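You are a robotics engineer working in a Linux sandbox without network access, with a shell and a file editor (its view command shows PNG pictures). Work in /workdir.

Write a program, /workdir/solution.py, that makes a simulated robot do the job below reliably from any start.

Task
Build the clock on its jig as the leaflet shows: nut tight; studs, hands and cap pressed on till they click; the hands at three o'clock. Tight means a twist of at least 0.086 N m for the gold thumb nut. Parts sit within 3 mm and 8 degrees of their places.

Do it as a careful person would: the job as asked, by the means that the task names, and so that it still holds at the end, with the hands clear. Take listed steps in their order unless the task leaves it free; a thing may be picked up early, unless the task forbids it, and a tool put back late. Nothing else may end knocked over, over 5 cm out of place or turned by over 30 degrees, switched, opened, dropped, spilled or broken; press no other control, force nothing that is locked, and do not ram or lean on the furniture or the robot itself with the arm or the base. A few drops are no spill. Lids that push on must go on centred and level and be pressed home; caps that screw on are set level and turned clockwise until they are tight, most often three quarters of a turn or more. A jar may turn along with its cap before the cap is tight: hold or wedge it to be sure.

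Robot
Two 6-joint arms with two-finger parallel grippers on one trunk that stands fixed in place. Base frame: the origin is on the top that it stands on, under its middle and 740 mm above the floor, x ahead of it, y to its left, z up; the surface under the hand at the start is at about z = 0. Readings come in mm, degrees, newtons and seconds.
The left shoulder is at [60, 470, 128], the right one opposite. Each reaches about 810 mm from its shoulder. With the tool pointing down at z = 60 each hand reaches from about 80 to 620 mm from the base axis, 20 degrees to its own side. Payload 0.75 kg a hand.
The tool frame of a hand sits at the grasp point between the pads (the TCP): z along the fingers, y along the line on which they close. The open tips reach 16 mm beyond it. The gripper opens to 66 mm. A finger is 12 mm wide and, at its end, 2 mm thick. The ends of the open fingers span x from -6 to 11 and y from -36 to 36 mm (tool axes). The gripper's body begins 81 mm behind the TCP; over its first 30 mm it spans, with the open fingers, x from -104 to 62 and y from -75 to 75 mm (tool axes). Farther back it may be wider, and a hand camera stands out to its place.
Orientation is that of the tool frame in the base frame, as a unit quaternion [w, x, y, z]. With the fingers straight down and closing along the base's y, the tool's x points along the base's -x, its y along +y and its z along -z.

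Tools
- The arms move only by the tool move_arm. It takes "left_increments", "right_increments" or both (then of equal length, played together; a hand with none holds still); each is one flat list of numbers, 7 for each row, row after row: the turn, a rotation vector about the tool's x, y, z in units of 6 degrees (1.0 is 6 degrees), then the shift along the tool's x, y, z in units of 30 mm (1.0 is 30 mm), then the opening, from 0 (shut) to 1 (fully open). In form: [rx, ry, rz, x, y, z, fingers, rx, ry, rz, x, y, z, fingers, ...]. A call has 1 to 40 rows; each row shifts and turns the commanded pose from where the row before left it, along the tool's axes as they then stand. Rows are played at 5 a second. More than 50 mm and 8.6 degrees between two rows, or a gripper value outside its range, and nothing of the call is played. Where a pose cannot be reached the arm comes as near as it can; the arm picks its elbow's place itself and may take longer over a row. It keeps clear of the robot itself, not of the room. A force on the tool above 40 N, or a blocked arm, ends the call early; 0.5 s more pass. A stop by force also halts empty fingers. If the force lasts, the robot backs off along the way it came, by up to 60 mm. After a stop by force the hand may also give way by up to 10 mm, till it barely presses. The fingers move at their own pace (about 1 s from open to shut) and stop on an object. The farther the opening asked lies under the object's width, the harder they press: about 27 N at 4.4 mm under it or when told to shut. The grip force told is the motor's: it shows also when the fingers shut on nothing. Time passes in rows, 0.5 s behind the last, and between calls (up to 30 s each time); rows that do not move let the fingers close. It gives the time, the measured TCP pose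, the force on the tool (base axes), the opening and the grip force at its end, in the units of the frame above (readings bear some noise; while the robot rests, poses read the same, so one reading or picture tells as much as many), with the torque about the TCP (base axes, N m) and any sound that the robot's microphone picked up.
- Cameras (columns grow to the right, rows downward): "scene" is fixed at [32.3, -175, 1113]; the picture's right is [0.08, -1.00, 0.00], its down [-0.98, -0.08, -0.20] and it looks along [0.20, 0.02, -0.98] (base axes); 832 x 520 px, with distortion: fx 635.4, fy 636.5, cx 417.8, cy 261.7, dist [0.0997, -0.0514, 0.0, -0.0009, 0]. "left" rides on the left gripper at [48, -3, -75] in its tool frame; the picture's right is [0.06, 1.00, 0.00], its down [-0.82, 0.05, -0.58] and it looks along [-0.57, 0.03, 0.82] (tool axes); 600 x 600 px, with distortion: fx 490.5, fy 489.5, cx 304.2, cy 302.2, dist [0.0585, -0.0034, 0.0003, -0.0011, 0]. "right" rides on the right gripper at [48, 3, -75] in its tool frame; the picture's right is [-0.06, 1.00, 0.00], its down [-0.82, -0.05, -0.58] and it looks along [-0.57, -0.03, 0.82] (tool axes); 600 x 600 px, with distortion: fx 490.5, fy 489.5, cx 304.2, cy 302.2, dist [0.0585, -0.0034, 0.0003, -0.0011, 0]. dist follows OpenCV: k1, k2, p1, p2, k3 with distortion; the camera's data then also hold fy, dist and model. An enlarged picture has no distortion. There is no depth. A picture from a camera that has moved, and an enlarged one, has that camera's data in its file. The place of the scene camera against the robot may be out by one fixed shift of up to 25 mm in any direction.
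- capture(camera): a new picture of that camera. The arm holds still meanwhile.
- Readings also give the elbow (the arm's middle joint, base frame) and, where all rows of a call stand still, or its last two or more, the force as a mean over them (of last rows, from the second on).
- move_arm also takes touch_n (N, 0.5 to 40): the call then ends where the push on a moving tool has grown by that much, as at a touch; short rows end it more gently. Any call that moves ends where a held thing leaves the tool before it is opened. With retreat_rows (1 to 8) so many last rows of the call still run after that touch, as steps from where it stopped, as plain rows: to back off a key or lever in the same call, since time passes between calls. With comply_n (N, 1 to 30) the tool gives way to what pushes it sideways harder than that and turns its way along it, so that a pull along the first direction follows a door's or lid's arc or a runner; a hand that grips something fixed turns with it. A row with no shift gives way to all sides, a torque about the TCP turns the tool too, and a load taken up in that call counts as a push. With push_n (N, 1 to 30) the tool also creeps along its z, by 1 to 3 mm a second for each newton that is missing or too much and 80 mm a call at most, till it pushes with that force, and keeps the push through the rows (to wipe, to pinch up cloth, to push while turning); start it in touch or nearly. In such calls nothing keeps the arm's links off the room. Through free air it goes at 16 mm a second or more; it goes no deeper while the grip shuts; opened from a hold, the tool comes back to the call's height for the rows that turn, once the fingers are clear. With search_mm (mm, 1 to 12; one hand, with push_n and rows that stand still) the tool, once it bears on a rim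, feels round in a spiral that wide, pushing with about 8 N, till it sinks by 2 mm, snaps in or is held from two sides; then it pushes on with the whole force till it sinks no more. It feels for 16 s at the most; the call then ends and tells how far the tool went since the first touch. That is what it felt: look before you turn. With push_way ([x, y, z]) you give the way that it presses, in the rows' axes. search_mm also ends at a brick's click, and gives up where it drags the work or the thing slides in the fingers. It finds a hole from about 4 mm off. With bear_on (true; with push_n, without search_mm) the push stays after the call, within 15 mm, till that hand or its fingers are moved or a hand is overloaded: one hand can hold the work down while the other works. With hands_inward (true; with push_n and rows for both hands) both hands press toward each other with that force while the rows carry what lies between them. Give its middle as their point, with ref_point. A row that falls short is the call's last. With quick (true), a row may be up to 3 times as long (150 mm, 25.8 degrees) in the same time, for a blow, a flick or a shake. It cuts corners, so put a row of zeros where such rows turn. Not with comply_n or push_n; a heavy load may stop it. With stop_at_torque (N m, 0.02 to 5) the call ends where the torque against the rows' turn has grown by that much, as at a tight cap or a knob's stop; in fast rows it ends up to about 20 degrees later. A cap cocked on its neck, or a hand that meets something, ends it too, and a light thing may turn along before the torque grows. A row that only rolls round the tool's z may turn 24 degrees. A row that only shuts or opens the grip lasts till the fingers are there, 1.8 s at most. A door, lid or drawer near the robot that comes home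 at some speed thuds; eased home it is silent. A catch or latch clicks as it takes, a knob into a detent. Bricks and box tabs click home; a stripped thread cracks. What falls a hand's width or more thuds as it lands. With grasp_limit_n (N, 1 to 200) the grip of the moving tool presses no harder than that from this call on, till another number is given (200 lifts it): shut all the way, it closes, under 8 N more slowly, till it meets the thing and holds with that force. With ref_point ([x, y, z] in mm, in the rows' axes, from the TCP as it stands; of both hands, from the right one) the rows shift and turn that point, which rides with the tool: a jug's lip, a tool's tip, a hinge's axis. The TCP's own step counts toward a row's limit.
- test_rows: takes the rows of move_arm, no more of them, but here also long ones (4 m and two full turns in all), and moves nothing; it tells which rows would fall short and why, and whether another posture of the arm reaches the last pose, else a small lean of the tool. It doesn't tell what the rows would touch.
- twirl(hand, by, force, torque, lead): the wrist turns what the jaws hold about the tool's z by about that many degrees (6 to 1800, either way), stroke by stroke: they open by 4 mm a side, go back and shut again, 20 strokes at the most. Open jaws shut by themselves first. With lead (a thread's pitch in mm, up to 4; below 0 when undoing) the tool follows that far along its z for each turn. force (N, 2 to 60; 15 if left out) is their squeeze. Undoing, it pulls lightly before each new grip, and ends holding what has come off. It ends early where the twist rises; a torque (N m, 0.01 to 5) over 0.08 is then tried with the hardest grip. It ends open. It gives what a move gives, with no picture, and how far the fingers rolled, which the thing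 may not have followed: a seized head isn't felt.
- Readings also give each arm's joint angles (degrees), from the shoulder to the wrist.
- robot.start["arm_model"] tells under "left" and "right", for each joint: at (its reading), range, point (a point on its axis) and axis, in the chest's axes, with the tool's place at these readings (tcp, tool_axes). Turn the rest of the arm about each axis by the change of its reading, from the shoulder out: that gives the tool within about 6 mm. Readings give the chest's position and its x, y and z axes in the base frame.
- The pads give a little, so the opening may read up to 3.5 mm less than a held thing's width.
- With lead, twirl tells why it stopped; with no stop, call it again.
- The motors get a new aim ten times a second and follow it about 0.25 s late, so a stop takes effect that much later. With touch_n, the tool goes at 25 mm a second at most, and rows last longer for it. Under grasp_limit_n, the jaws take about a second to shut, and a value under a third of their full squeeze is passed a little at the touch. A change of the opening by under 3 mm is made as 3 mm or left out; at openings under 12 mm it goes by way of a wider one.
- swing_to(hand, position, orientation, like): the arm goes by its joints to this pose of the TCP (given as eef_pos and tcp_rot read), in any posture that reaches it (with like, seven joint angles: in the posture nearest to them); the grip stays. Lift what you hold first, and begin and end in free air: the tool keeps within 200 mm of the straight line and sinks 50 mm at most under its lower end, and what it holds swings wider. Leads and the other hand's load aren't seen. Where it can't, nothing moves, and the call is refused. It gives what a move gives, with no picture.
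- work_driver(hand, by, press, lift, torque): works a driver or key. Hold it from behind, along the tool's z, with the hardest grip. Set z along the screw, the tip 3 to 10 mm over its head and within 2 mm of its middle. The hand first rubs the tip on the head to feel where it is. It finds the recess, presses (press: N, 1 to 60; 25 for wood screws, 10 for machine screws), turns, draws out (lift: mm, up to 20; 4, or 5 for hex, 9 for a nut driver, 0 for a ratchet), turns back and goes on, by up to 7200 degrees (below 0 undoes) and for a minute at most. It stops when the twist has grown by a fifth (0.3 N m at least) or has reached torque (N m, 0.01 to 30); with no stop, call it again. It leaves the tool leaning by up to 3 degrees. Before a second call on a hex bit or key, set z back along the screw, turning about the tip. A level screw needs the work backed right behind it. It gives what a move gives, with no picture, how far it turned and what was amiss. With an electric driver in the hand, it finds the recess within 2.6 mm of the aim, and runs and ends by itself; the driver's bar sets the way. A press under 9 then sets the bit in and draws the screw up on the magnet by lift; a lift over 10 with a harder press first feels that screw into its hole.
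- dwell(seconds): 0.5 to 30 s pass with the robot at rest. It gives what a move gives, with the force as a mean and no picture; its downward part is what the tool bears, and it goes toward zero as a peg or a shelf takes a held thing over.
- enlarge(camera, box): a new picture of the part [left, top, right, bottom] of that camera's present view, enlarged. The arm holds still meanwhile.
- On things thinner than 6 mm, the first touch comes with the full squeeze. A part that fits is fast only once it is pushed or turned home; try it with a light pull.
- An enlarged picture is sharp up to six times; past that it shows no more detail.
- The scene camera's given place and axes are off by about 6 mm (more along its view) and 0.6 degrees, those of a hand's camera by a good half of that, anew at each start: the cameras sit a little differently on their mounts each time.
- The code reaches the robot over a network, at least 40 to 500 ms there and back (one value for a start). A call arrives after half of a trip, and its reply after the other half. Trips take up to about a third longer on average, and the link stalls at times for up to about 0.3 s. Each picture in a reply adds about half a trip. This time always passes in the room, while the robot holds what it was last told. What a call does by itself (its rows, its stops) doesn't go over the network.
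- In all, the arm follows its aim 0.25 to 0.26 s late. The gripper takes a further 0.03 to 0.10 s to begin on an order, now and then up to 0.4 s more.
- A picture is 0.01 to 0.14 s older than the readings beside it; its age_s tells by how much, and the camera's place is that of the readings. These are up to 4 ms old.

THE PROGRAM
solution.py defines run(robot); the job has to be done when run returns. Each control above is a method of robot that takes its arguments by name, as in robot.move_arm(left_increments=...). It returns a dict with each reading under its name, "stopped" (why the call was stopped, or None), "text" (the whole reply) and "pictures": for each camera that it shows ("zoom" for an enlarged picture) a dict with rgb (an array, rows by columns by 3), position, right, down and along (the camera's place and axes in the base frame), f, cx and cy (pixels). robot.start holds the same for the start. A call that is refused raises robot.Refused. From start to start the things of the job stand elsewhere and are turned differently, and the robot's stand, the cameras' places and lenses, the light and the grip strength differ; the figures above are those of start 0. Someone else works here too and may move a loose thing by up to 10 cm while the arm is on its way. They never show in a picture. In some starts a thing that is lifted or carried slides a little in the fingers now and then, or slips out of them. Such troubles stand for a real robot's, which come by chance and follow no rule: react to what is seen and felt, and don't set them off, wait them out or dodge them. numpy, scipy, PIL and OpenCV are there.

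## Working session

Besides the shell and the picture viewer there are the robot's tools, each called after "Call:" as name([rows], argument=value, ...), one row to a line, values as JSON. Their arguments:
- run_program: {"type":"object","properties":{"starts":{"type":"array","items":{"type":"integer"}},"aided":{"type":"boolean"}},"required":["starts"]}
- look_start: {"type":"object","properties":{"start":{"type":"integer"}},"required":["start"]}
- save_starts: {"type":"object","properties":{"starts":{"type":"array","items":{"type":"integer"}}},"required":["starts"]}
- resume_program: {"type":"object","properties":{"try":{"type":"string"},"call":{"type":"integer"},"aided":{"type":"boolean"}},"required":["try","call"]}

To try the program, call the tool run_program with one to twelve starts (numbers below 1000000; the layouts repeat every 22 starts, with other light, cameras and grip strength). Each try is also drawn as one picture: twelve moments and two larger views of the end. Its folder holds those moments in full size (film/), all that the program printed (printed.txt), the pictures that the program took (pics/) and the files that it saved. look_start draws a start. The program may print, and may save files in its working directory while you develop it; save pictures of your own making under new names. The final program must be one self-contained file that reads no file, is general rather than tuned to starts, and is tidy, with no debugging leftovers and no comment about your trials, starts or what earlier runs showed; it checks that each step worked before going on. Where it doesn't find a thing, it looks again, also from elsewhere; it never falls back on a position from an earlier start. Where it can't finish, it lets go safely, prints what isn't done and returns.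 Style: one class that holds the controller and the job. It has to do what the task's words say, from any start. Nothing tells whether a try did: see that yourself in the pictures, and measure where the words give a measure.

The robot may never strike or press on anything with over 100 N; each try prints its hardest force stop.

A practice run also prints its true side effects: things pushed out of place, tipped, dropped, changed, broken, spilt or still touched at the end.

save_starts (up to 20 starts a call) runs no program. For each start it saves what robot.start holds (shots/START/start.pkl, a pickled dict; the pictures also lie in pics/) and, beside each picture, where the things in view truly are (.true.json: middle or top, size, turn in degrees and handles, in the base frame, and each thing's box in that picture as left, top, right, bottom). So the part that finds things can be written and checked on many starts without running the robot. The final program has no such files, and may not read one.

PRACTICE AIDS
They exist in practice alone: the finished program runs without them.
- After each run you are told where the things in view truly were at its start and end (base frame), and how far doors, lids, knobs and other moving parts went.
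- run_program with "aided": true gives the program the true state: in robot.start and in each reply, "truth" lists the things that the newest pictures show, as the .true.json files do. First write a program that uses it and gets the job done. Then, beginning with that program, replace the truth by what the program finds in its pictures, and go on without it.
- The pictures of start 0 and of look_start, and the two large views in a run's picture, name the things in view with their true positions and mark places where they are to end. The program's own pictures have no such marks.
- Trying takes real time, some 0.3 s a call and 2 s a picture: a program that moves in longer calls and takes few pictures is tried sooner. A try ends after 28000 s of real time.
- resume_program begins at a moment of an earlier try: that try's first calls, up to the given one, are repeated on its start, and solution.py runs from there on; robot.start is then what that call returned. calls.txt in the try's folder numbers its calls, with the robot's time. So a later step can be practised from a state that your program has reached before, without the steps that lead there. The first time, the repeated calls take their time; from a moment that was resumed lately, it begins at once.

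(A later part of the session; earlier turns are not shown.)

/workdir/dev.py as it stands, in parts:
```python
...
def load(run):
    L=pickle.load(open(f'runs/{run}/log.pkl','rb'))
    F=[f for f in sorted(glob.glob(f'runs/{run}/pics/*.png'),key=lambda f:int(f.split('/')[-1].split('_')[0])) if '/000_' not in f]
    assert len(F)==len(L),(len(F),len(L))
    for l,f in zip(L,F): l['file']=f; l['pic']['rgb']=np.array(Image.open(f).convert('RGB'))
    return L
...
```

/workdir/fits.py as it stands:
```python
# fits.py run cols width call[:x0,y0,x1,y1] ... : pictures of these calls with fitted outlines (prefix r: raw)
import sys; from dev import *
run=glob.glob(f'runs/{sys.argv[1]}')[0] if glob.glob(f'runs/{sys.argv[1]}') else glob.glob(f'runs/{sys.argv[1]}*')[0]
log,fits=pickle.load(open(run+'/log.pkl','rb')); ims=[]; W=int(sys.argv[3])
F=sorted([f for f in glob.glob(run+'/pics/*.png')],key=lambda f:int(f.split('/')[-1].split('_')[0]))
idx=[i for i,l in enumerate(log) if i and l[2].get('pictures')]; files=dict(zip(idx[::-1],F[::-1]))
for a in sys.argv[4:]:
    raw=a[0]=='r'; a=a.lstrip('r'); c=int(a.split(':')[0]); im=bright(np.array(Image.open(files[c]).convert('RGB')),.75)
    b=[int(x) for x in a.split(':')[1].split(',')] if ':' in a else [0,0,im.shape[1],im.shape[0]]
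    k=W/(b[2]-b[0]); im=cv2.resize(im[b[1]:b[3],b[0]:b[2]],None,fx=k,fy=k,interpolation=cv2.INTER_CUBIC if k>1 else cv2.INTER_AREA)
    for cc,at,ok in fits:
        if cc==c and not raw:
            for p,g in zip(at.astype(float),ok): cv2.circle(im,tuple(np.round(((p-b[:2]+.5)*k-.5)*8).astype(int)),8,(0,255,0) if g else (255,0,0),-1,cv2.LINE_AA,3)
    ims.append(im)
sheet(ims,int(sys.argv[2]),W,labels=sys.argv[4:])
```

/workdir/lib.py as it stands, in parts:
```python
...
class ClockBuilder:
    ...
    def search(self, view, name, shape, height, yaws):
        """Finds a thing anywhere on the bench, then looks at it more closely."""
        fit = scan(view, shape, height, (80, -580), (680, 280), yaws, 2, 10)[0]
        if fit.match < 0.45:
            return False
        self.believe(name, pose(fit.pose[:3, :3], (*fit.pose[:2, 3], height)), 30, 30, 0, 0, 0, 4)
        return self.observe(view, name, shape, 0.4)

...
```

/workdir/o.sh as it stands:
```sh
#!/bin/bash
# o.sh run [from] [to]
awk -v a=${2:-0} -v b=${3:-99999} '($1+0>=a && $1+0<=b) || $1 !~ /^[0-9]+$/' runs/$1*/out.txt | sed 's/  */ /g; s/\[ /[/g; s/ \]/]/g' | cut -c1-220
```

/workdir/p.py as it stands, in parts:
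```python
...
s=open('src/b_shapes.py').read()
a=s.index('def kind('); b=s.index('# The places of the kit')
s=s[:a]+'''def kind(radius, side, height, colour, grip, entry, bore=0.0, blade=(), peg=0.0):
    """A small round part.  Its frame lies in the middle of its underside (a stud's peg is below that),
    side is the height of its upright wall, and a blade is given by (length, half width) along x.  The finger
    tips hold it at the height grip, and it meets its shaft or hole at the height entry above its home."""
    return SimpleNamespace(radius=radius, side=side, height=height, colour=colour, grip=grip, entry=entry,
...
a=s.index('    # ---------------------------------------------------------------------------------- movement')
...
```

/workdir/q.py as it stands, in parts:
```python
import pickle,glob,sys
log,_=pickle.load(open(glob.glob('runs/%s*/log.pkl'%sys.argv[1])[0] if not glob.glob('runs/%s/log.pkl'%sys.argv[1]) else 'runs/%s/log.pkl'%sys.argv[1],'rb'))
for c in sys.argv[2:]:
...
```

View /workdir/runs/027_start29/film.png

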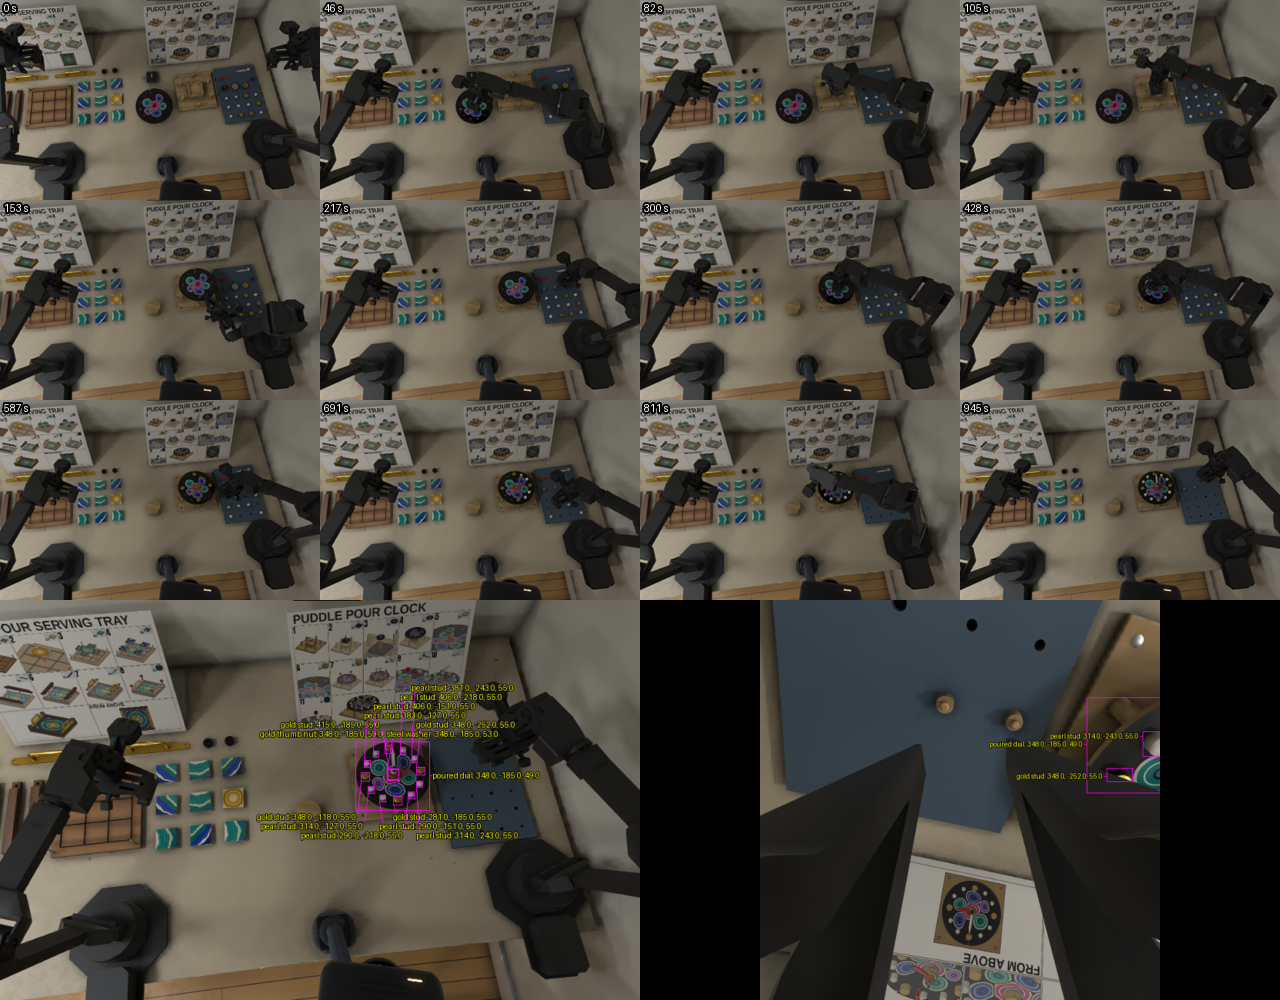

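```bash
cd /workdir && cat > tr.py <<'E'
# tr.py run name... : changes of the truth of these things
import pickle,glob,sys,numpy as np
log,_=pickle.load(open(glob.glob('runs/%s/log.pkl'%sys.argv[1])[0],'rb'))
for name in sys.argv[2:]:
    last=None; s=name+':'
    for i,(n,k,r) in enumerate(log):
        tr=r.get('truth') or []; tr=tr['things'] if isinstance(tr,dict) else tr
        for t in tr:
            if name in t['name']:
                v=np.r_[t['centre'],t['yaw'],t['tilt']].astype(int)
                if last is None or abs(v-last).max()>0: s+=' %d%s'%(i,str(v.tolist()).replace(', ',' ')); last=v
    print(s)
E
for s in 25 29 32 28 31; do echo "== $s"; python3 tr.py 027_start$s "hour" "minute" "cap"; ./o.sh 027_start$s | awk '/MARK studs/{p=1} p' | grep -E "plan|off|LEFT|press/|PRESSED|SLID|heard| part " | sed 's/tips.*F/F/; s/press\/[a-z_]* r n[0-9]//; s/!! move_arm None//' | tr '\n' ';' | sed 's/;[0-9]* plan/\nplan/g; s/;[0-9]* /; /g; s/[0-9]*s  F/F/g; s/ w [0-9.]*//g' | cut -c1-700; echo; done
```

```text
== 25
hour:
minute:
cap:
611 plan hour hand [24.2 0. 50.3 45.3]; part m1.00 [0. 0. -0. 0. 0. -0.1]; part m1.00 [-0. -0. -0. 0. 0. -0.]; off [0.8 -0.5 21.5] 0; off [0.1 0. 18.7] 0; off [0.2 0.2 15.9] 0; off [0. -0.1 13.1] 0; off [0.1 0.2 9.8] 0; off [0.1 -0.1 6.8] 0; off [0.3 -0.1 4.6] 0; off [-0.1 -0. 2.3] 0; off [0.2 0.3 0.9] 0; F [1 0 14]; F [-1 -1 17]; F [-4 -5 18]; LEFT hour hand [] m0.84 [0.2 0.4 1. -0. 0. -0.1]; F [0 0 15]; F [0 0 17]; F [-2 -2 20];  ['heard: snap']; F [-2 -1 21]; PRESSED ['snap']
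plan minute hand [23.6 0. 65.3 -29.7]; part m0.95 [0. -0. 0. 0. 0. 0.]; part m0.92 [-0.1 0.1 0. 0. -0. -0.]; off [0. -0.1 12.4] 0; off [0. -0.1 9.8] 0; off [0.1 0. 7.4] 0; off [0.2 0.2 5.1] 0; off [0.2 0.2 3.7] 0; off [0. -0.2 2.] 0; F [2 1 10]; F [2 2 16]; F [-1 -1 18]; LEFT minute hand [] m0.70 [0.2 0. 1.5 -0. 0. -5.5]; F [2 1 13]; F [0 0 15]; F [-1 -1 18];  ['heard: snap']; F [-3 -2 19]; PRESSED ['snap']
plan cap [24.2 0. 40.4 55.4]; part m0.67 [0. 0.1 0. -0. -0. -0.]; part m0.69 [-0. -0.1 0. -0. 0. 0.]; off [-0. 0.1 3.3] 0; off [0. -0.2 1.5] 0;  ['heard: snap']; F [0 0 13]; LEFT cap ['snap'] m0.94 [-0.3 -0.1 -0.4 -0. 0. 0.];

== 29
hour:
minute:
cap:
607 plan hour hand [24.3 0. 46.5 44.9]; part m1.00 [-0.1 0. -0. 0. 0. 0.]; part m1.00 [-0. -0. -0. 0. 0. -0.]; off [-0.1 0.5 20.9] 0; off [-0.4 0. 17.7] 0; off [-0.3 0.4 14.8] 0; off [-0.4 0.1 12.3] 0; off [-0.9 -0.5 8.5] 0; off [-0.1 -0.6 4.3] 0; off [0.2 -0.1 2.2] 0; F [3 4 13]; F [-1 -1 14]; F [0 0 19]; LEFT hour hand [] m0.75 [0.4 -0.5 0.8 0. 0. 0.8]; F [2 3 14]; F [0 1 18]; F [-4 -3 19];  ['heard: snap']; F [-5 -3 24]; PRESSED ['snap']
plan minute hand [24.3 0. 46.5 -45.1]; part m0.98 [0. 0.1 -0. 0. -0. 0.1]; part m0.91 [0. -0. -0. 0. -0. 0.]; off [-0.5 -0.2 9.4] 0; off [-0.6 -0.7 5.6] 0; off [-0.6 -0.8 4.6] 0; off [-0.4 -0.5 4.4] 1; off [-0.2 -0.6 2.1] 2; F [6 6 13]; F [5 6 14]; F [1 2 14]; LEFT minute hand [] m0.84 [-0. -0.2 1.8 -0. 0. -3.6]; F [2 3 15]; F [3 3 16]; F [1 1 19]; F [-2 -1 18];  ['heard: snap']; F [-4 -3 24]; PRESSED ['snap']
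plan cap [24.8 0. 13.4 43.4]; part m0.79 [0.1 -0. 0. -0. 0. -0.]; part m0.81 [-0. -0. 0. -0. 0. -0.]; off [0.9 0.9 4.6] 0; off [0.8 0.8 4.5] 1; off [0.5 0.7 4.6] 2; off [-0.4 -0.6 2.9] 3;  ['heard: snap']; off [-0.6 -0.9 0.1] 0; LEFT cap ['snap'] m0.83 [-0.1 -0.3 -0.7 0. 0. -0.];

== 32
hour:
minute:
cap:
585 plan hour hand [24.4 0. 43. 45.1]; part m1.00 [-0. -0. -0. 0. 0. -0.]; part m1.00 [-0.1 0. -0. 0. 0. 0.]; off [0.3 0.5 22.4] 0; off [-0. -0.2 19.3] 0; off [0. 0.3 16.5] 0; off [-0.2 -0.1 13.4] 0; off [0.4 0.6 11.9] 0; off [-0.8 0.1 9.1] 0; off [-0.5 0. 8.] 0; off [0.1 0.5 6.1] 0; off [0. 0.5 3.4] 0; off [0.4 0.2 1.4] 0; F [0 1 12]; F [1 2 16]; F [-4 -3 17]; LEFT hour hand [] m0.83 [0.4 0.6 1.4 0. 0. 0.]; F [1 0 14]; F [-1 0 17]; F [-2 -3 21];  ['heard: snap']; F [-2 -3 21]; PRESSED ['snap']
plan minute hand [24.1 0. 58. -29.9]; part m0.97 [0.1 -0. 0. 0. -0. 0.1]; part m0.90 [0.1 -0.2 0. 0. 0. -0.]; off [-0.3 -0. 11.5] 0; off [-0.3 -0.1 8.7] 0; off [-0.1 0.2 5.2] 0; off [-0.1 0.1 1.2] 0; F [1 0 13]; F [0 0 18];  ['heard: snap']; F [-1 -2 19]; LEFT minute hand ['snap'] m0.53 [0.2 0.5 0. -0. 0. -1.3]
plan cap [24.9 0. 16.2 46.2]; part m0.65 [0. -0.1 0. 0. 0. -0.]; part m0.73 [0. -0. 0. -0. 0. -0.]; off [0.4 0.7 2.9] 0; off [0.6 0.3 0.5] 0;  ['heard: snap']; F [0 0 14]; LEFT cap ['snap'] m0.92 [-0.1 0.2 0.4 -0. -0. 0.];

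== 28
hour:
minute:
cap:
618 plan hour hand [24.5 0. 38.5 44.7]; part m0.99 [-0. 0. -0. 0. 0. -0.]; part m0.99 [-0. -0.1 -0. 0. 0. -0.1]; off [-0.1 0.8 20.1] 0; off [0.1 0.5 17.3] 0; off [-0.8 0. 15.] 0; off [-0.4 -0.6 12.4] 0; off [-0.2 0.5 10.1] 0; off [-0.4 0.1 8.5] 0; off [0.3 -0. 6.9] 0; off [0.4 -0.1 5.] 0; off [0.6 0.2 3.2] 0; off [-0.2 -0.2 1.] 0; F [2 2 9]; F [1 1 16]; F [-1 1 19]; LEFT hour hand [] m0.77 [0.3 -0.3 0.7 0. 0. 0.1]; F [2 4 14]; F [0 2 17]; F [0 1 18];  ['heard: snap']; F [-1 -2 19]; PRESSED ['snap']
plan minute hand [24.1 0. 53.5 -30.3]; part m0.95 [0. 0.1 0. 0. 0. 0.]; part m0.94 [-0. 0.1 0. 0. -0. -0.]; off [0.2 0.3 12.1] 0; off [-0.1 -0.5 9.5] 0; off [-0.5 -0.3 5.9] 0; off [-0.4 -0.7 1.8] 0; F [1 2 13]; F [1 1 18]; F [-1 -1 17]; LEFT minute hand [] m0.78 [0.2 -0.1 1.7 -0. 0. 1.6]; F [1 1 8]; F [1 0 11]; F [0 1 17]; F [1 1 18];  ['heard: snap']; F [0 -1 19]; PRESSED ['snap']
plan cap [24.5 0. 40.7 55.7]; part m0.43 [0.1 -2.3 -0. 0. -0. 0.];

== 31
hour:
minute:
cap:
659 plan hour hand [24.4 0. 45.5 60.1]; part m1.00 [-0. -0. -0. 0. 0. -0.]; part m1.00 [-0. -0. -0. 0. 0. 0.]; load m0.36 [1.4 0. 0.1 0. -0.7 0.] m0.92 [1.4 -0. -0. -0.2 -2.8 8.4] SLID; off [0.5 -0.1 20.5] 0; off [0.2 0. 17.7] 0; off [0.1 -0.5 14.8] 0; off [-0. -0.3 11.5] 0; off [0.2 0.2 8.3] 0; off [0.4 0.1 5.7] 0; off [0.3 0.3 2.9] 0; off [0.7 0.3 1.5] 0; F [-3 -1 12]; F [0 1 17]; F [-1 -1 18]; LEFT hour hand [] m0.76 [0.5 0.4 0.9 0. 0. 0.]; F [2 2 14]; F [1 1 16]; F [-1 -2 17]; F [-2 0 19];  ['heard: snap']; F [-2 -1 22]; PRESSED ['snap']
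plan minute hand [13.4 20. 75.5 0.1]; part m0.99 [-0. -0. 0. 0. 0. 0.1]; part m1.00 [-0. 0.1 0. 0. 0. 0.]; off [0.8 0.2 11.7] 0; off [0.2 -0.2 8.5] 0; off [0.3 -0.2 8.5] 0; off [0.2 -0.2 8.3] 1; off [0.2 -0.2 8.3] 2; off [0.1 -0.2 8.3] 3; off [0.3 -0.2 8.3] 4; off [0.3 -0.3 8.3] 5; off [0.3 -0.2 8.3] 6; off [0.2 -0.3 8.4] 7; off [1.2 0.8 8.1] 8; off [0.8 0.7 8.1] 9; off [-0. -0.8 6.6] 10; off [-0. -0.7 3.] 0; off [0.5 -0.2 1.5] 0; F [3 2 11]; F [3 2 14]; F [4 2 16]; LEFT minute hand [] m0.54 [0.1 0.3 -0.4 -0. 0. -0.7]; F [2 2 13]; F [2 1 16]; F [-1 0 19]; F [-2 -1 20];  ['heard: snap']; F [-3 -2 19]; PRESSED ['snap']
plan cap [11.2 10. 51.4 51.4]; part m0.42 [0.2 -1.6 -0. 0. 0. -0.];
```

```bash
cd /workdir && python3 - <<'E'
import pickle
log,_=pickle.load(open('runs/027_start28/log.pkl','rb'))
print({t['name'] for l in log for t in (l[2].get('truth') or [])}); print(len(log), log[-1][0])
E
python3 fits.py 027_start28 3 430 r700 700:200,200,400,400 r698; cp v/a.png v/b.png;  python3 fits.py 027_start31 3 430 r755 755:200,200,400,400 r668; python3 -c "
from PIL import Image;import numpy as np
Image.fromarray(np.vstack([np.array(Image.open('v/%s.png'%k)) for k in 'ba'])).save('v/a.png')"
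```

```text
{'rubber washer', 'poured dial', 'steel washer', 'gold stud', 'pearl stud', 'clock movement', 'gold thumb nut'}
701 captureTraceback (most recent call last):
  File "/workdir/fits.py", line 8, in <module>
    raw=a[0]=='r'; a=a.lstrip('r'); c=int(a.split(':')[0]); im=bright(np.array(Image.open(files[c]).convert('RGB')),.75)
                                                                                          ~~~~~^^^
KeyError: 698
Traceback (most recent call last):
  File "<string>", line 3, in <module>
    Image.fromarray(np.vstack([np.array(Image.open('v/%s.png'%k)) for k in 'ba'])).save('v/a.png')
                    ~~~~~~~~~^^^^^^^^^^^^^^^^^^^^^^^^^^^^^^^^^^^^^^^^^^^^^^^^^^^^
ValueError: all the input array dimensions except for the concatenation axis must match exactly, but along dimension 1, the array at index 0 has size 1800 and the array at index 1 has size 1290
```

View /workdir/v/a.png

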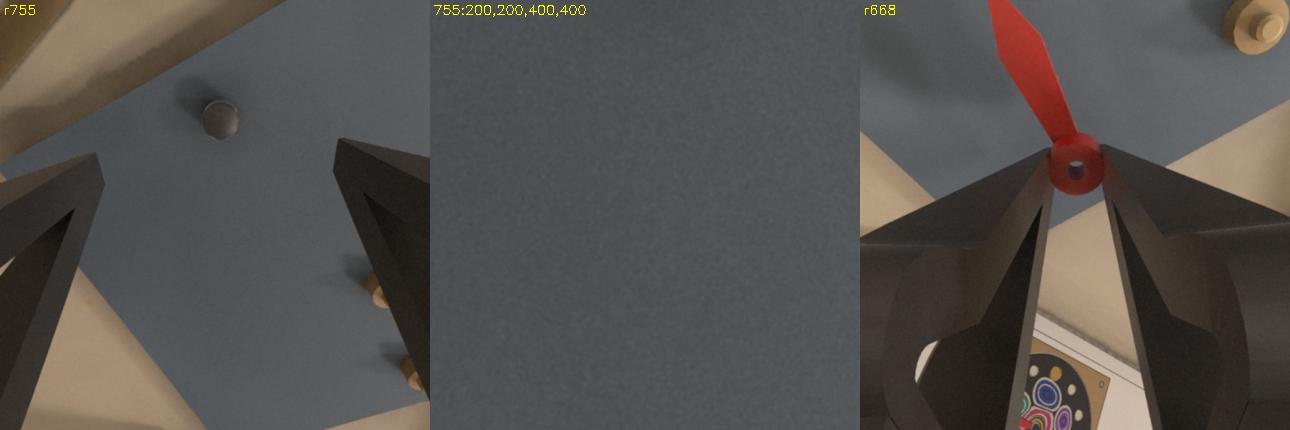

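```bash
cd /workdir && for s in 25 41 42 33 28 29 31 32; do echo "== $s"; ./o.sh 027_start$s | grep -E "TRUE" | grep -v movement | python3 -c "
import sys,re,numpy as np
L=[(l.split()[0],' '.join(l.split()[2:4]),np.array(re.search(r'\[(.*)\]',l).group(1).split(),float),int(l.split()[-4])) for l in sys.stdin]
for c,n,v,t in L:
    z={'rubber washer':2,'steel washer':.8,'gold thumb':5}.get(n,3.5)
    if np.linalg.norm(v)<15: print('%s:%.0f/%d'%(c,v[2]-z,t),end=' ')
print()"; done;  ./o.sh 027_start28 360 395 | cut -c1-130
```

```text
== 25
64:0/0 66:-0/1 68:0/1 128:0/0 130:0/1 132:0/1 153:0/0 155:-0/0 157:-0/0 286:0/0 288:-1/0 290:-1/1 320:-0/0 322:-0/1 324:-1/1 343:0/0 345:-1/1 347:-1/2 352:-1/2 368:-0/0 370:-1/1 372:-1/0 403:-1/1 405:-1/0 407:-0/1 412:-1/1 429:-0/0 431:-1/0 433:-0/1 453:-0/0 455:-0/0 457:-0/1 500:0/1 502:0/1 504:-0/1 522:-1/0 524:-1/0 526:-1/1 546:-1/2 548:-1/1 550:-2/1 555:-2/1 582:-0/2 584:-2/2 586:-1/2 591:-1/2 
== 41
65:1/1 67:-1/1 132:1/1 134:-0/1 136:0/0 
== 42
64:0/0 66:0/1 68:0/1 129:0/1 131:0/1 133:1/1 156:0/0 158:0/1 160:0/0 286:0/0 288:-0/0 290:0/1 310:-1/0 312:-1/0 314:-1/1 333:-1/0 335:-2/1 337:0/0 343:-1/0 358:-1/0 360:-0/0 362:-1/0 383:-0/0 385:0/0 387:-1/0 414:-0/1 416:-0/1 418:-1/1 424:-0/1 439:0/0 441:-1/0 443:-2/0 448:0/1 452:0/1 456:0/1 460:-0/2 464:-0/2 468:-0/2 
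== 33
64:1/2 66:1/2 68:-0/2 128:1/0 130:0/1 132:-0/1 
== 28
64:1/3 66:0/3 68:0/3 127:-0/4 129:-2/1 131:-0/1 155:0/0 157:0/0 159:0/0 285:-0/0 287:-1/0 289:-0/0 317:-1/0 319:-1/1 321:-0/1 340:-0/0 342:-0/0 344:0/0 364:-0/0 366:-3/0 368:-2/0 372:-2/0 398:-0/0 400:-1/0 402:1/1 422:-0/0 424:-2/0 426:-1/0 431:-2/0 434:-2/1 450:-0/0 452:-0/0 454:0/1 501:-0/0 503:-0/1 505:1/1 526:-0/0 528:-1/1 530:1/1 559:0/0 561:0/0 563:1/0 591:-1/0 593:-1/0 595:-1/1 600:-1/1 
== 29
66:1/0 68:0/0 70:0/0 128:1/1 130:-0/1 132:0/1 154:-0/0 156:0/0 158:0/0 287:-0/0 289:0/1 291:0/0 321:-1/0 323:-1/0 325:-0/0 330:-0/1 334:0/1 353:-1/0 355:-0/0 357:-0/0 361:0/0 379:-0/0 381:-0/2 383:1/2 403:0/0 405:-0/1 407:1/1 430:0/0 432:-0/1 434:0/0 455:0/0 457:-0/0 459:0/1 502:0/0 504:-0/1 506:0/1 526:-0/0 528:-0/0 530:1/1 558:-1/0 560:-0/0 562:1/1 592:-1/1 594:-1/1 596:0/2 
== 31
64:-0/2 66:-0/2 68:1/2 127:-0/0 129:-0/1 131:0/1 153:-1/0 155:0/0 157:0/0 286:-0/0 288:-1/0 290:-0/0 294:-0/1 298:0/1 302:-1/1 329:-1/0 331:-0/0 333:-0/0 362:-0/0 364:-1/0 366:0/1 385:-0/0 387:-0/0 389:-0/0 393:0/0 397:0/1 401:-1/1 405:-1/1 408:-1/1 433:-1/0 435:-1/0 437:0/1 466:-0/0 468:-1/0 470:-0/1 489:-0/0 491:-1/0 493:-0/0 536:-1/0 538:0/0 540:-1/0 559:-0/0 561:-1/0 563:0/0 568:0/1 586:-1/0 588:-0/1 590:-0/1 595:0/1 599:0/1 603:0/2 607:0/2 613:-1/2 629:-0/0 631:0/0 633:0/0 638:1/1 
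== 32
64:-0/3 66:0/4 68:1/3 127:-0/0 129:-0/1 131:1/0 140:1/0 156:0/0 158:0/0 160:1/0 290:-0/0 292:-1/0 294:-0/1 313:-1/0 315:-1/0 317:-0/1 336:0/0 338:-0/1 340:1/1 359:-0/0 361:-1/1 363:-1/1 383:-1/0 385:-1/1 387:-1/0 406:-1/0 408:-1/0 410:0/1 429:-1/0 431:0/1 433:0/1 476:0/0 478:-0/0 480:0/0 502:-0/0 504:-0/0 506:1/1 525:-0/0 527:-1/0 529:0/1 559:-0/0 561:-0/1 563:-0/1 
360 596s take/fit_part r n3 tips [200.5 -419. 19.8] err [-0.5 0.1 0.4] 0.2 F [1 2 6] w 31.4
361 598s take/fit_part r n2 tips [199.8 -419.4 15.2] err [-0.4 -0. 0.7] 0.2 F [2 1 4] w 31.4
362 fingers 0 -> 16.5 23.1
362 grip [-1.09 -0.06 19.52]
363 600s take/fit_part r n4 tips [197.5 -420.1 37.3] err [-2.2 -0.6 0.7] 0.2 F [0 0 -7] w 16.5
364 load m0.94 [0.2 -0.1 0. -0. 0.3 -0.] m0.97 [0.3 -0.1 -0. 0. 0.4 0.] 
364 TRUE gold stud [-1.7 0.1 3.3] tilt 0 0 yaw 90
365 605s travel/put r n14 tips [298.3 -117.3 76.4] err [-1.1 0.6 0.3] 0.2 F [1 2 4] w 16.5
366 load m0.58 [0.4 0.1 0. 0.1 -0.7 0.] m0.82 [-0.6 0. 2.9 0.4 -0.8 0.] 
366 TRUE gold stud [-2.1 0.2 0.1] tilt 0 1 yaw 90
366 see right dial True m0.99 n135 s0.7 [0.4 1.1 0.1 -0.1 0.1 0.1] [299.4 -184.9 45.7] y-0.2 t0.1
367 607s bring/put r n4 tips [297.4 -118.1 67.6] err [-2.5 -0.1 0.4] 0.2 F [1 1 4] w 16.5
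368 load m0.58 [0.1 0. 0. 0. 0.3 0.] m0.97 [-2. -0. 4.3 0. -1.1 0.] 
368 TRUE gold stud [-0.1 -0. 1.] tilt 0 0 yaw 90
368 see right dial True m0.95 n130 s0.3 [0. -0.1 0. 0. -0. -0.] [299.4 -184.9 45.7] y-0.2 t0.1
369 609s bring/put r n2 tips [300. -118.2 63.9] err [0.1 -0.2 -0.3] 0.2 F [1 2 4] w 16.5
370 610s bring/put r n1 tips [300. -117.6 62.5] err [0. 0.3 0.8] 0.2 F [5 5 10] w 16.5
371 611s bring/lower r n2 tips [299.9 -117.6 62.4] err [-0.1 0.3 2.9] 0.2 F [2 2 13] w 16.5
371 off [-0. 0.4 7.2] 0
372 load m0.36 [0. 0. 0. 0. 0.3 0.] m0.97 [-1.8 -0. 4.3 0. -0.2 0.] SLID
372 TRUE gold stud [-1.7 0.7 1.7] tilt 0 0 yaw 91
372 see right dial True m0.98 n119 s5.2 [0.3 1.1 -2.3 0.1 0.1 0.1] [299.4 -184.9 45.7] y-0.2 t0.1
373 613s press/fit_part r n2 tips [299.8 -117.7 57.6] err [0. -0.1 0.9] 0.3 F [4 5 12] w 16.5
374 614s press/fit_part r n1 tips [299.8 -117.6 57.5] err [0. -0.2 2.7] 0.6 F [4 4 13] w 16.5
375 615s press/fit_part r n2 tips [299.7 -117.4 57.4] err [-0. 0.1 4.2] 0.3 F [1 2 15] w 16.5
376 616s release/leave r n1 tips [299.7 -117.4 57.6] err [-0. -0. 0.2] 0.1 F [0 -2 0] w 16.5
377 fingers 29.8 -> 29.4 0.1
378 618s leave/fit_part r n4 tips [299.8 -119.3 77.] err [-0.4 -1.6 1.3] 0.3 F [0 0 -6] w 29.4
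379 see right dial True m0.96 n162 s2.4 [-0.1 -0.7 1.6 -0. -0.1 0.1] [299.4 -184.9 45.7] y-0.2 t0.1
379 LEFT gold stud [] m0.78 [0.2 0.2 0.7 -0. 0. 0.]
380 621s press_home/fit_part r n4 tips [300.6 -117.7 83.] err [0.7 -0. 2.2] 0.4 F [8 11 -1] w 29.4
381 fingers 0 -> 0.0 15.9
382 624s press_home/fit_part r n4 tips [299.1 -118.4 73.1] err [-0.6 -0.6 0.4] 0.1 F [1 1 4] w 0.0
383 625s press_home/fit_part r n2 tips [299.5 -117.8 68.8] err [-0.2 0. 1.2] 0.3 F [1 2 5] w 0.0
384 626s press_home/fit_part r n2 tips [299.7 -118.4 64.4] err [-0.1 -0.5 -0.2] 0.3 F [1 1 5] w 0.0
385 627s press/press_home r n2 tips [299.7 -117.9 64.1] err [0. 0.5 2.7] 0.2 F [1 2 14] w 0.0
386 628s press/press_home r n2 tips [299.7 -117.4 64.1] err [0. 0.9 4.7] 0.3 F [0 0 14] w 0.0
387 630s press/press_home r n3 tips [299.8 -117.3 64.] err [0.1 1. 6.6] 0.4 F [-4 -6 14] w 0.0
388 !! move_arm None ['heard: snap']
388 631s press/press_home r n3 tips [299.4 -117.7 63.4] err [-0.2 0.6 7.5] 0.3 F [-3 -3 19] w 0.0
389 633s press_home/fit_part r n4 tips [298.9 -119.4 80.] err [-0.8 -1.5 1.4] 0.2 F [0 1 -6] w 0.0
389 PRESSED ['snap']
389 plan pearl stud [24.9 0. 14.2 74.2]
390 636s travel/take r n10 tips [300.7 -333.3 48.8] err [-1.9 1.3 2.] 0.2 F [1 1 4] w 65.3
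391 see right mat True m0.94 n154 s2.0 [-0.1 -0.9 -1.3 -0.1 0. -0.] [317.3 -408.7 0.] y-6.6 t0.0
391 part m1.00 [-0.1 0.1 0. 0. 0. -0.]
392 638s take/fit_part r n4 tips [301.3 -333.3 30.1] err [-1.2 1. 1.5] 0.2 F [1 1 6] w 26.4
393 see right mat True m0.99 n111 s2.0 [0.3 -0.7 0.4 -0.1 0.1 0.2] [317.3 -408.7 0.] y-6.6 t0.0
393 part m1.00 [0. -0. 0. -0. -0. -0.]
394 640s take/fit_part r n4 tips [301.5 -335.1 19.4] err [-1.1 -0.7 -0.1] 0.1 F [2 1 5] w 26.4
395 641s take/fit_part r n2 tips [302.6 -334.5 14.5] err [0. -0.1 -0.] 0.1 F [2 0 6] w 26.4
 File "solution.py", line 1434, in run
 main(self); mark(self, 'end')
 ~~~~^^^^^^
 File "solution.py", line 1440, in main
 def main(self): self.build()
 ~~~~~~~~~~^^
 File "solution.py", line 1357, in build
 self.fit_part("cap", "dial", shift(z=DIAL_H + 30.5))
 ~~~~~~~~~~~~~^^^^^^^^^^^^^^^^^^^^^^^^^^^^^^^^^^^^^^^
 File "solution.py", line 1310, in fit_part
 self.take(arm, part, take_yaw, lean)
 ~~~~~~~~~^^^^^^^^^^^^^^^^^^^^^^^^^^^
 File "solution.py", line 1197, in take
 raise Mishap("it is not where it was")
<run_path>.Mishap: it is not where it was
```

```bash
cd /workdir && for s in 027_start{25,41,42,33,28,29,31,32} 024_start{0,2,3,4}; do echo -n "== $s: "; ./o.sh $s | grep -E " load | plan " | python3 -c "
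import sys,re,numpy as np
for l in sys.stdin:
    if 'plan' in l: name=l.split()[2]; continue
    m=[float(x) for x in re.findall(r'm(\d\.\d+)',l)]; v=[np.array(x.split(),float) for x in re.findall(r'\[(.*?)\]',l)]
    if m[1]-m[0]>.17 or abs(v[0][0])>.75 or m[1]<.6: print('\n ',l.split()[0],name,m,v[0][[0,2,5]],v[1][[0,2,4,5]],end='')
print()"; done
```

```text
== 027_start25: 
  44 right [0.62, 0.49] [ 0.1 -0.1 -0.3] [-0.2 -0.2 -0.6 -1.3]
  50 right [0.65, 0.55] [-0.   0.1 -0.3] [ 0.3  0.2  0.6 -0.9]
  157 nut [0.58, 0.84] [-0.1  0.   0. ] [-0.7  1.  -0.2 -0. ]
  405 pearl [1.0, 0.17] [ 0.1 -0.  -0. ] [ 4.4  1.7 -0.8 -0. ]
  407 pearl [1.0, 0.21] [ 0. -0. -0.] [ 2.8 -0.3  1.8 -0. ]
  431 pearl [0.89, 0.13] [ 0.1 -0.  -0. ] [ 3.8  1.4 -1.   0. ]
  502 pearl [1.0, 0.21] [ 0.1 -0.   0. ] [  4.    4.3 -18.8  -0. ]
  504 pearl [0.83, 0.14] [-0. -0.  0.] [ 2.3  0.9 -0.7 -0. ]
  524 pearl [1.0, 0.11] [ 0. -0.  0.] [ 7.7  2.8 -4.7 -0. ]
  548 pearl [0.29, 0.4] [1.2 0.1 0. ] [ 0.8  1.5 -9.3 -0. ]
  550 pearl [0.88, 0.41] [ 0. -0.  0.] [ 4.6  4.  -6.9  0. ]
  582 pearl [0.5, 0.78] [0.4 0.  0. ] [-0.8  3.5  0.8 -0. ]
  663 minute [0.74, 0.89] [-1.4 -0.1  0. ] [-1.3 -0.5 -0.9 10.5]
  667 minute [0.48, 0.13] [-0. -0. -0.] [  4.7   5.9 -11.4   0.2]
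== 027_start41: 
  44 left [0.49, 0.67] [-0.1 -0.2 -1. ] [ 0.4 -1.1 -0.6 -0.6]
  46 left [0.26, 0.45] [0.5 0.  2.7] [ 1.9 -2.5  0.9  8.9]
  48 left [0.39, 0.49] [ 0.6  0.  -0.1] [ 4.8 -3.6 14.6  3. ]
  50 left [0.29, 0.5] [0.7 0.  3. ] [ 5.1 -4.2 15.2  3.5]
  83 rubber [0.29, 0.17] [0.1 0.  0. ] [ 5.9  1.7 -1.7 -0. ]
== 027_start42: 
  46 right [0.69, 0.84] [-0.9 -0.  -0.9] [-1.6 -0.7 -4.7 -1.7]
  48 right [0.45, 0.44] [ 0.4 -0.  -1.2] [-3.6  1.5 -6.7  1.2]
  50 right [0.41, 0.42] [ 0.4 -0.  -1.3] [ 5.2 -7.4  7.1 -0.5]
  129 steel [0.73, 1.0] [0.6 0.1 0. ] [ 0.2  0.4  2.1 -0. ]
  160 nut [0.62, 0.79] [-0.  0. -0.] [-0.7  1.  -0.7  0. ]
  385 pearl [1.0, 0.15] [ 0.1 -0.   0. ] [ 4.9  1.7 -1.   0. ]
  387 pearl [1.0, 0.27] [-0. -0.  0.] [ 8.9  2.7 -1.5  0. ]
  416 pearl [0.89, 0.14] [ 0. -0.  0.] [ 4.1  1.6 -0.9  0. ]
  418 pearl [0.83, 0.24] [-0. -0.  0.] [ 2.3  1.3 -1.4  0. ]
== 027_start33: 
  44 right [0.66, 0.44] [-0.1 -0.1 -0. ] [-1.7  2.4  1.1  1.9]
  48 right [0.3, 0.6] [-0.5 -0.   4.5] [-4.3  6.2 -0.3 -0.3]
  50 right [0.37, 0.45] [-0.1  0.   1.1] [ 4.2 -4.8 -0.4 -0.6]
== 027_start28: 
  127 steel [0.64, 1.0] [0.5 0.1 0. ] [-0.8  2.   5.2 -0. ]
  342 gold [0.82, 1.0] [-0.1 -0.   0. ] [ -2.7   1.7 -11.4   0. ]
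  344 gold [0.76, 1.0] [ 0. -0. -0.] [ -2.6   1.8 -10.4   0. ]
  366 gold [0.58, 0.82] [0.4 0.  0. ] [-0.6  2.9 -0.8  0. ]
  368 gold [0.58, 0.97] [0.1 0.  0. ] [-2.   4.3 -1.1  0. ]
  372 gold [0.36, 0.97] [0. 0. 0.] [-1.8  4.3 -0.2  0. ]
  400 pearl [1.0, 0.14] [ 0. -0. -0.] [ 3.   1.2 -0.9 -0. ]
  402 pearl [1.0, 0.2] [ 0. -0. -0.] [ 3.9  1.9 -0.8 -0. ]
  528 pearl [1.0, 0.29] [ 0. -0.  0.] [  1.3   3.4 -16.2  -0. ]
  561 pearl [1.0, 0.25] [ 0.1 -0.  -0. ] [ 2.7  3.2 -9.  -0. ]
  672 minute [0.73, 0.15] [-0.  0. -0.] [-5.  -1.6 17.  -2.7]
  674 minute [0.67, 0.39] [-0.   0.  -0.1] [ 7.8  1.6 -3.4 14.7]
== 027_start29: 
  156 nut [0.67, 0.89] [-0. -0. -0.] [-4.3  5.4 13.1  0. ]
  361 gold [0.67, 1.0] [-0. -0.  0.] [ -3.3   2.2 -12.5   0. ]
  405 pearl [1.0, 0.26] [ 0. -0.  0.] [ 2.4  0.   0.3 -0. ]
  504 pearl [1.0, 0.08] [ 0.1 -0.   0. ] [ 5.5  2.1 -5.3  0. ]
  528 pearl [1.0, 0.17] [ 0. -0.  0.] [ 2.1  0.8 -0.1 -0. ]
  562 pearl [1.0, 0.42] [-0.  0. -0.] [ 4.8  3.4 -2.7  0. ]
  661 minute [0.69, 0.32] [-0.  0. -0.] [ 8.3  3.   0.4 -0.1]
  667 minute [0.78, 0.31] [-0. -0.  0.] [ 9.9 -2.6 -8.9 -2.7]
== 027_start31: 
  435 pearl [1.0, 0.18] [ 0.1 -0.  -0. ] [ 2.   0.8 -0.6  0. ]
  538 pearl [1.0, 0.06] [ 0. -0.  0.] [ 6.3  3.2 -4.7 -0. ]
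  561 pearl [1.0, 0.35] [ 0.1 -0.  -0. ] [  4.3   3.9 -16.3  -0. ]
  568 pearl [1.0, 0.59] [ 0. -0. -0.] [ 3.9  6.4 -2.6  0. ]
  588 pearl [1.0, 0.3] [-0. -0.  0.] [  4.6   2.3 -15.6  -0. ]
  590 pearl [1.0, 0.25] [ 0. -0. -0.] [  0.8   3.2 -10.9  -0. ]
  595 pearl [1.0, 0.44] [ 0.1 -0.  -0. ] [  4.4   6.7 -10.2  -0. ]
  599 pearl [1.0, 0.56] [ 0. -0. -0.] [ 5.3  4.7 -6.1 -0. ]
  603 pearl [1.0, 0.42] [ 0. -0. -0.] [ 6.1  3.8 -4.3 -0. ]
  607 pearl [1.0, 0.54] [ 0. -0. -0.] [ 4.4  7.5 -6.2  0. ]
  613 pearl [1.0, 0.5] [-0.  0. -0.] [ 3.1  3.1 -5.9 -0. ]
  668 hour [0.36, 0.92] [1.4 0.1 0. ] [ 1.4 -0.  -2.8  8.4]
  712 minute [0.46, 0.24] [ 0.8  0.1 -0.1] [  5.2   1.6  -1.9 -10.3]
  714 minute [0.39, 0.41] [0.7 0.  0. ] [ 3.8  2.6 -7.6 -0. ]
  720 minute [0.44, 0.43] [-0.  -0.   0.1] [ 3.7  2.6 -7.4  0.3]
  724 minute [0.39, 0.41] [0.2 0.  0.2] [ 3.9  2.5 -7.   0.4]
  728 minute [0.36, 0.35] [0.6 0.  0.3] [ 4.2  2.4 -5.6  0.4]
  732 minute [0.42, 0.4] [1.2 0.1 0.2] [ 4.4  1.9 -5.6  0.5]
== 027_start32: 
  44 right [0.65, 0.55] [ 0.4 -0.2  0.6] [ 0.3 -1.3  1.  -0.1]
  385 pearl [1.0, 0.29] [0.3 0.  0. ] [ 2.1  0.7 -0.9  0. ]
  408 pearl [0.94, 0.13] [ 0. -0.  0.] [ 3.1  1.1 -0.8  0. ]
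  410 pearl [0.78, 0.34] [ 0.1 -0.  -0. ] [ 6.8  4.4 -4.8 -0. ]
  478 pearl [0.83, 0.19] [ 0.1 -0.   0. ] [ 2.4  0.9 -0.7 -0. ]
  480 pearl [1.0, 0.25] [ 0.1 -0.   0. ] [ 7.9  3.1 -0.3 -0. ]
  640 minute [0.68, 0.17] [-0.  -0.  -0.3] [  5.5   4.3 -14.8  -0.3]
  642 minute [0.53, 0.39] [ 0.  -0.  -0.4] [ 8.9  0.2 -3.1  0.2]
== 024_start0: 
  383 gold [0.76, 0.98] [-0.8 -0.  -0. ] [-0.7 -1.4 -9.1  0. ]
  458 pearl [0.79, 0.5] [-0.2 -0.   0. ] [-2.3  1.8 -6.9 -0. ]
  505 pearl [0.56, 0.59] [0.1 0.  0. ] [ 0.  0. -0.  0.]
  507 pearl [0.72, 0.47] [ 0. -0. -0.] [ 6.   4.3 -5.9  0. ]
  509 pearl [0.94, 0.44] [-0. -0. -0.] [  4.9   4.4 -10.2   0. ]
  530 pearl [0.67, 0.92] [ 0.3  0.  -0. ] [ -0.4   1.4 -11.4  -0. ]
  532 pearl [0.77, 1.0] [ 0.1  0.  -0. ] [ 1.2 -2.4 10.2  0. ]
== 024_start2: 
  48 right [0.47, 0.35] [-0.  -0.  -0.1] [-2.9  5.  -2.7  5.5]
  50 right [0.27, 0.36] [-0.5 -0.   3.5] [ 3.6 -3.7 -3.2 -3.6]
== 024_start3: 
  48 right [0.67, 0.59] [ 0.  -0.1  0.3] [ 0.1 -0.1  0.3  0.1]
  50 right [0.59, 0.57] [-0.  -0.1  0.1] [ 0.  -0.4 -0.4 -0.3]
== 024_start4: 
  44 right [0.48, 0.68] [-1.  -0.2 -0.8] [ 0.1 -1.2  0.9 -0.1]
  46 right [0.65, 0.32] [-0.1 -0.  -0.2] [-0.7  1.2  1.  -1.5]
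  48 right [0.4, 0.34] [-0.3 -0.  -1.4] [-2.   3.4 -2.6 -5. ]
  50 right [0.33, 0.4] [-0.4 -0.  -1.7] [-0.3  0.2  0.4 -7.2]
```

```bash
cd /workdir && ./o.sh 027_start42 431 470 | grep -vE "^ |Trace" | sed 's/bring\/lower r//; s/ y-*[0-9.]* t[0-9.]*$//' | cut -c1-110 | head -64; python3 fits.py 027_start42 3 430 443:220,140,420,340 448:220,140,420,340 468:220,140,420,340 44 48 50
```

```text
431 785s travel/take r n20 tips [286.4 -508.4 47.5] err [0.1 1.5 1.1] 0.3 F [0 0 4] w 65.4
432 see right mat True m0.79 n199 s0.6 [0.2 -0. -0.5 0.1 -0. 0.] [297.8 -434.4 0.]
432 part m1.00 [-0.1 -0. 0. -0. 0. -0.]
433 788s take/fit_part r n4 tips [287.4 -508.7 30.5] err [1.3 0.4 2.] 0.3 F [1 1 5] w 27.4
434 see right mat True m0.86 n155 s0.8 [-0.3 -0. 0.2 -0.1 -0.1 -0.] [297.8 -434.4 0.]
434 part m1.00 [0.1 0.1 -0. -0. 0. 0.]
435 791s take/fit_part r n4 tips [285.5 -509.4 21.5] err [-0.7 -0.4 1.9] 0.3 F [1 0 5] w 27.4
436 792s take/fit_part r n3 tips [286.3 -508.8 15.1] err [0.1 0.2 0.5] 0.3 F [1 0 5] w 27.4
437 fingers 0 -> 11.4 32.9
437 grip [0.66 0.15 18.85]
438 796s take/fit_part r n4 tips [286.9 -508.2 39.] err [0.9 0.3 3.1] 0.4 F [0 0 -6] w 11.4
439 load m1.00 [0. -0.1 0. -0. -0.1 -0.] m1.00 [0. -0. -0.1 -0.1 -0.6 -0.] 
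439 TRUE pearl stud [4.6 1.6 3.9] tilt 0 0 yaw 90
440 802s travel/put r n20 tips [262.7 -244.7 75.2] err [1.4 -0.3 -0.3] 0.2 F [1 0 4] w 11.4
441 load m0.95 [0.1 -0. -0. 0. 0.5 0.] m1.00 [0.3 -0. -0.5 0. 1. -0.] 
441 TRUE pearl stud [4.7 2.3 2.7] tilt 0 0 yaw 91
441 see right dial True m0.80 n149 s0.9 [-0.6 0.1 -0.7 -0. -0.1 -0.] [294.1 -186.7 45.6]
442 804s bring/put r n3 tips [262.4 -244.1 66.8] err [1.2 0.3 0.4] 0.4 F [2 0 4] w 11.4
443 load m0.74 [0.1 -0. -0. 0. 0.1 0.] m0.74 [0.3 -0. -0.6 -0.1 0.9 0.] 
443 TRUE pearl stud [4.1 0.7 2.] tilt 0 1 yaw 91
443 see right dial True m0.79 n144 s1.4 [-0.2 0.7 -0.3 -0. -0.1 0.1] [294.1 -186.7 45.7]
444 807s bring/put r n2 tips [261.8 -244.5 63.4] err [0.4 -0.2 0.] 0.2 F [6 6 0] w 11.4
445 808s bring/put r n1 tips [262. -244.5 61.3] err [0.7 -0.3 0.5] 0.3 F [-1 2 4] w 11.4
446 809s  n2 tips [261.9 -244.4 59.8] err [0.6 -0.2 1.5] 0.3 F [-4 -4 8] w 11.4
446 off [0.6 -0.2 5.4] 0
447 811s  n2 tips [261.9 -244.3 59.8] err [0.6 -0.1 3.] 0.3 F [-3 -5 13] w 11.4
447 off [0.6 -0.1 5.4] 0
448 load m0.95 [0. 0. -0. 0. 0.4 0.] m0.95 [0.2 -0. -0.4 0.1 1. -0.] 
448 TRUE pearl stud [4.6 2. 4.] tilt 1 0 yaw 91
448 see right dial True m0.76 n144 s1.1 [-0.1 -1.1 0.1 0.2 -0. 0.] [294.1 -186.7 45.6]
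449 813s  n1 tips [262.5 -243.6 60.3] err [1.2 0.6 2.5] 0.1 F [-4 -4 10] w 11.4
449 off [1.2 0.6 6.] 1
450 814s  n1 tips [262.5 -243.6 60.3] err [1.2 1. 2.5] 0.2 F [3 3 11] w 11.4
450 off [1.3 0.7 6.] 2
451 815s  n1 tips [262.6 -243.6 60.3] err [0.8 0.1 2.5] 0.3 F [2 2 13] w 11.4
451 off [1.3 0.7 5.9] 3
452 load m0.95 [0. 0. -0. 0. 0.3 -0.] m0.95 [0.2 0. -0.3 0.1 0.9 -0.] 
452 TRUE pearl stud [3.9 1.2 3.5] tilt 1 0 yaw 91
452 see right dial True m0.78 n141 s0.7 [-0.1 0.1 0.1 -0. -0. 0.] [294.1 -186.7 45.6]
453 817s  n2 tips [262.5 -243.6 60.4] err [1.9 0.7 2.6] 0.4 F [6 6 5] w 11.4
453 off [1.2 0.7 6.1] 4
454 819s  n1 tips [262.5 -243.6 60.3] err [0.3 1.1 2.4] 0.4 F [-3 -2 9] w 11.4
454 off [1.2 0.7 6.] 5
455 820s  n1 tips [262.5 -243.6 60.3] err [1.3 -0.4 2.5] 0.4 F [-3 -5 11] w 11.4
455 off [1.2 0.7 6.] 6
456 load m0.95 [0. -0. -0. 0. 0.2 -0.] m0.95 [0.1 -0. -0.2 0.1 0.7 -0.] 
456 TRUE pearl stud [4. 1.2 3.5] tilt 1 0 yaw 91
456 see right dial True m0.80 n142 s0.4 [-0. 0. 0.1 -0. -0. 0.] [294.1 -186.7 45.6]
457 822s  n2 tips [262.5 -243.5 60.3] err [1.7 1.4 2.6] 0.8 F [4 6 6] w 11.4
457 off [1.2 0.7 6.1] 7
458 823s  n1 tips [263.2 -243.2 60.4] err [0.7 0.7 2.6] 0.3 F [-5 -6 0] w 11.4
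458 off [1.9 1.1 6.1] 8
459 824s  n2 tips [263.4 -242.9 60.4] err [3.1 0.6 2.5] 0.6 F [2 3 11] w 11.4
459 off [2.1 1.3 6.1] 9
460 load m0.79 [-0. 0. 0. 0. -0. -0.] m0.79 [-0.1 -0. 0.3 0.1 0.3 -0.] 
460 TRUE pearl stud [4.1 1.5 3.4] tilt 2 1 yaw 90
460 see right dial True m0.79 n140 s0.7 [-0.2 -0. -0. -0. -0. 0.] [294.1 -186.7 45.6]
461 827s  n2 tips [262.9 -243.6 60.2] err [1. 1.9 2.4] 0.5 F [-1 0 8] w 11.4
461 off [1.7 0.7 5.9] 10
462 828s  n1 tips [263.6 -243. 60.3] err [1.7 -0.1 2.7] 0.1 F [-7 -8 10] w 11.4
462 off [2.2 1.2 6.] 11
463 829s  n2 tips [263.3 -243.4 60.4] err [3.2 1.3 2.6] 0.8 F [6 7 2] w 11.4
463 off [2. 0.9 6.1] 12
464 load m0.84 [0. 0. 0. 0. -0. -0.] m0.84 [-0.2 0. 0.5 0.1 0.7 -0.] 
```

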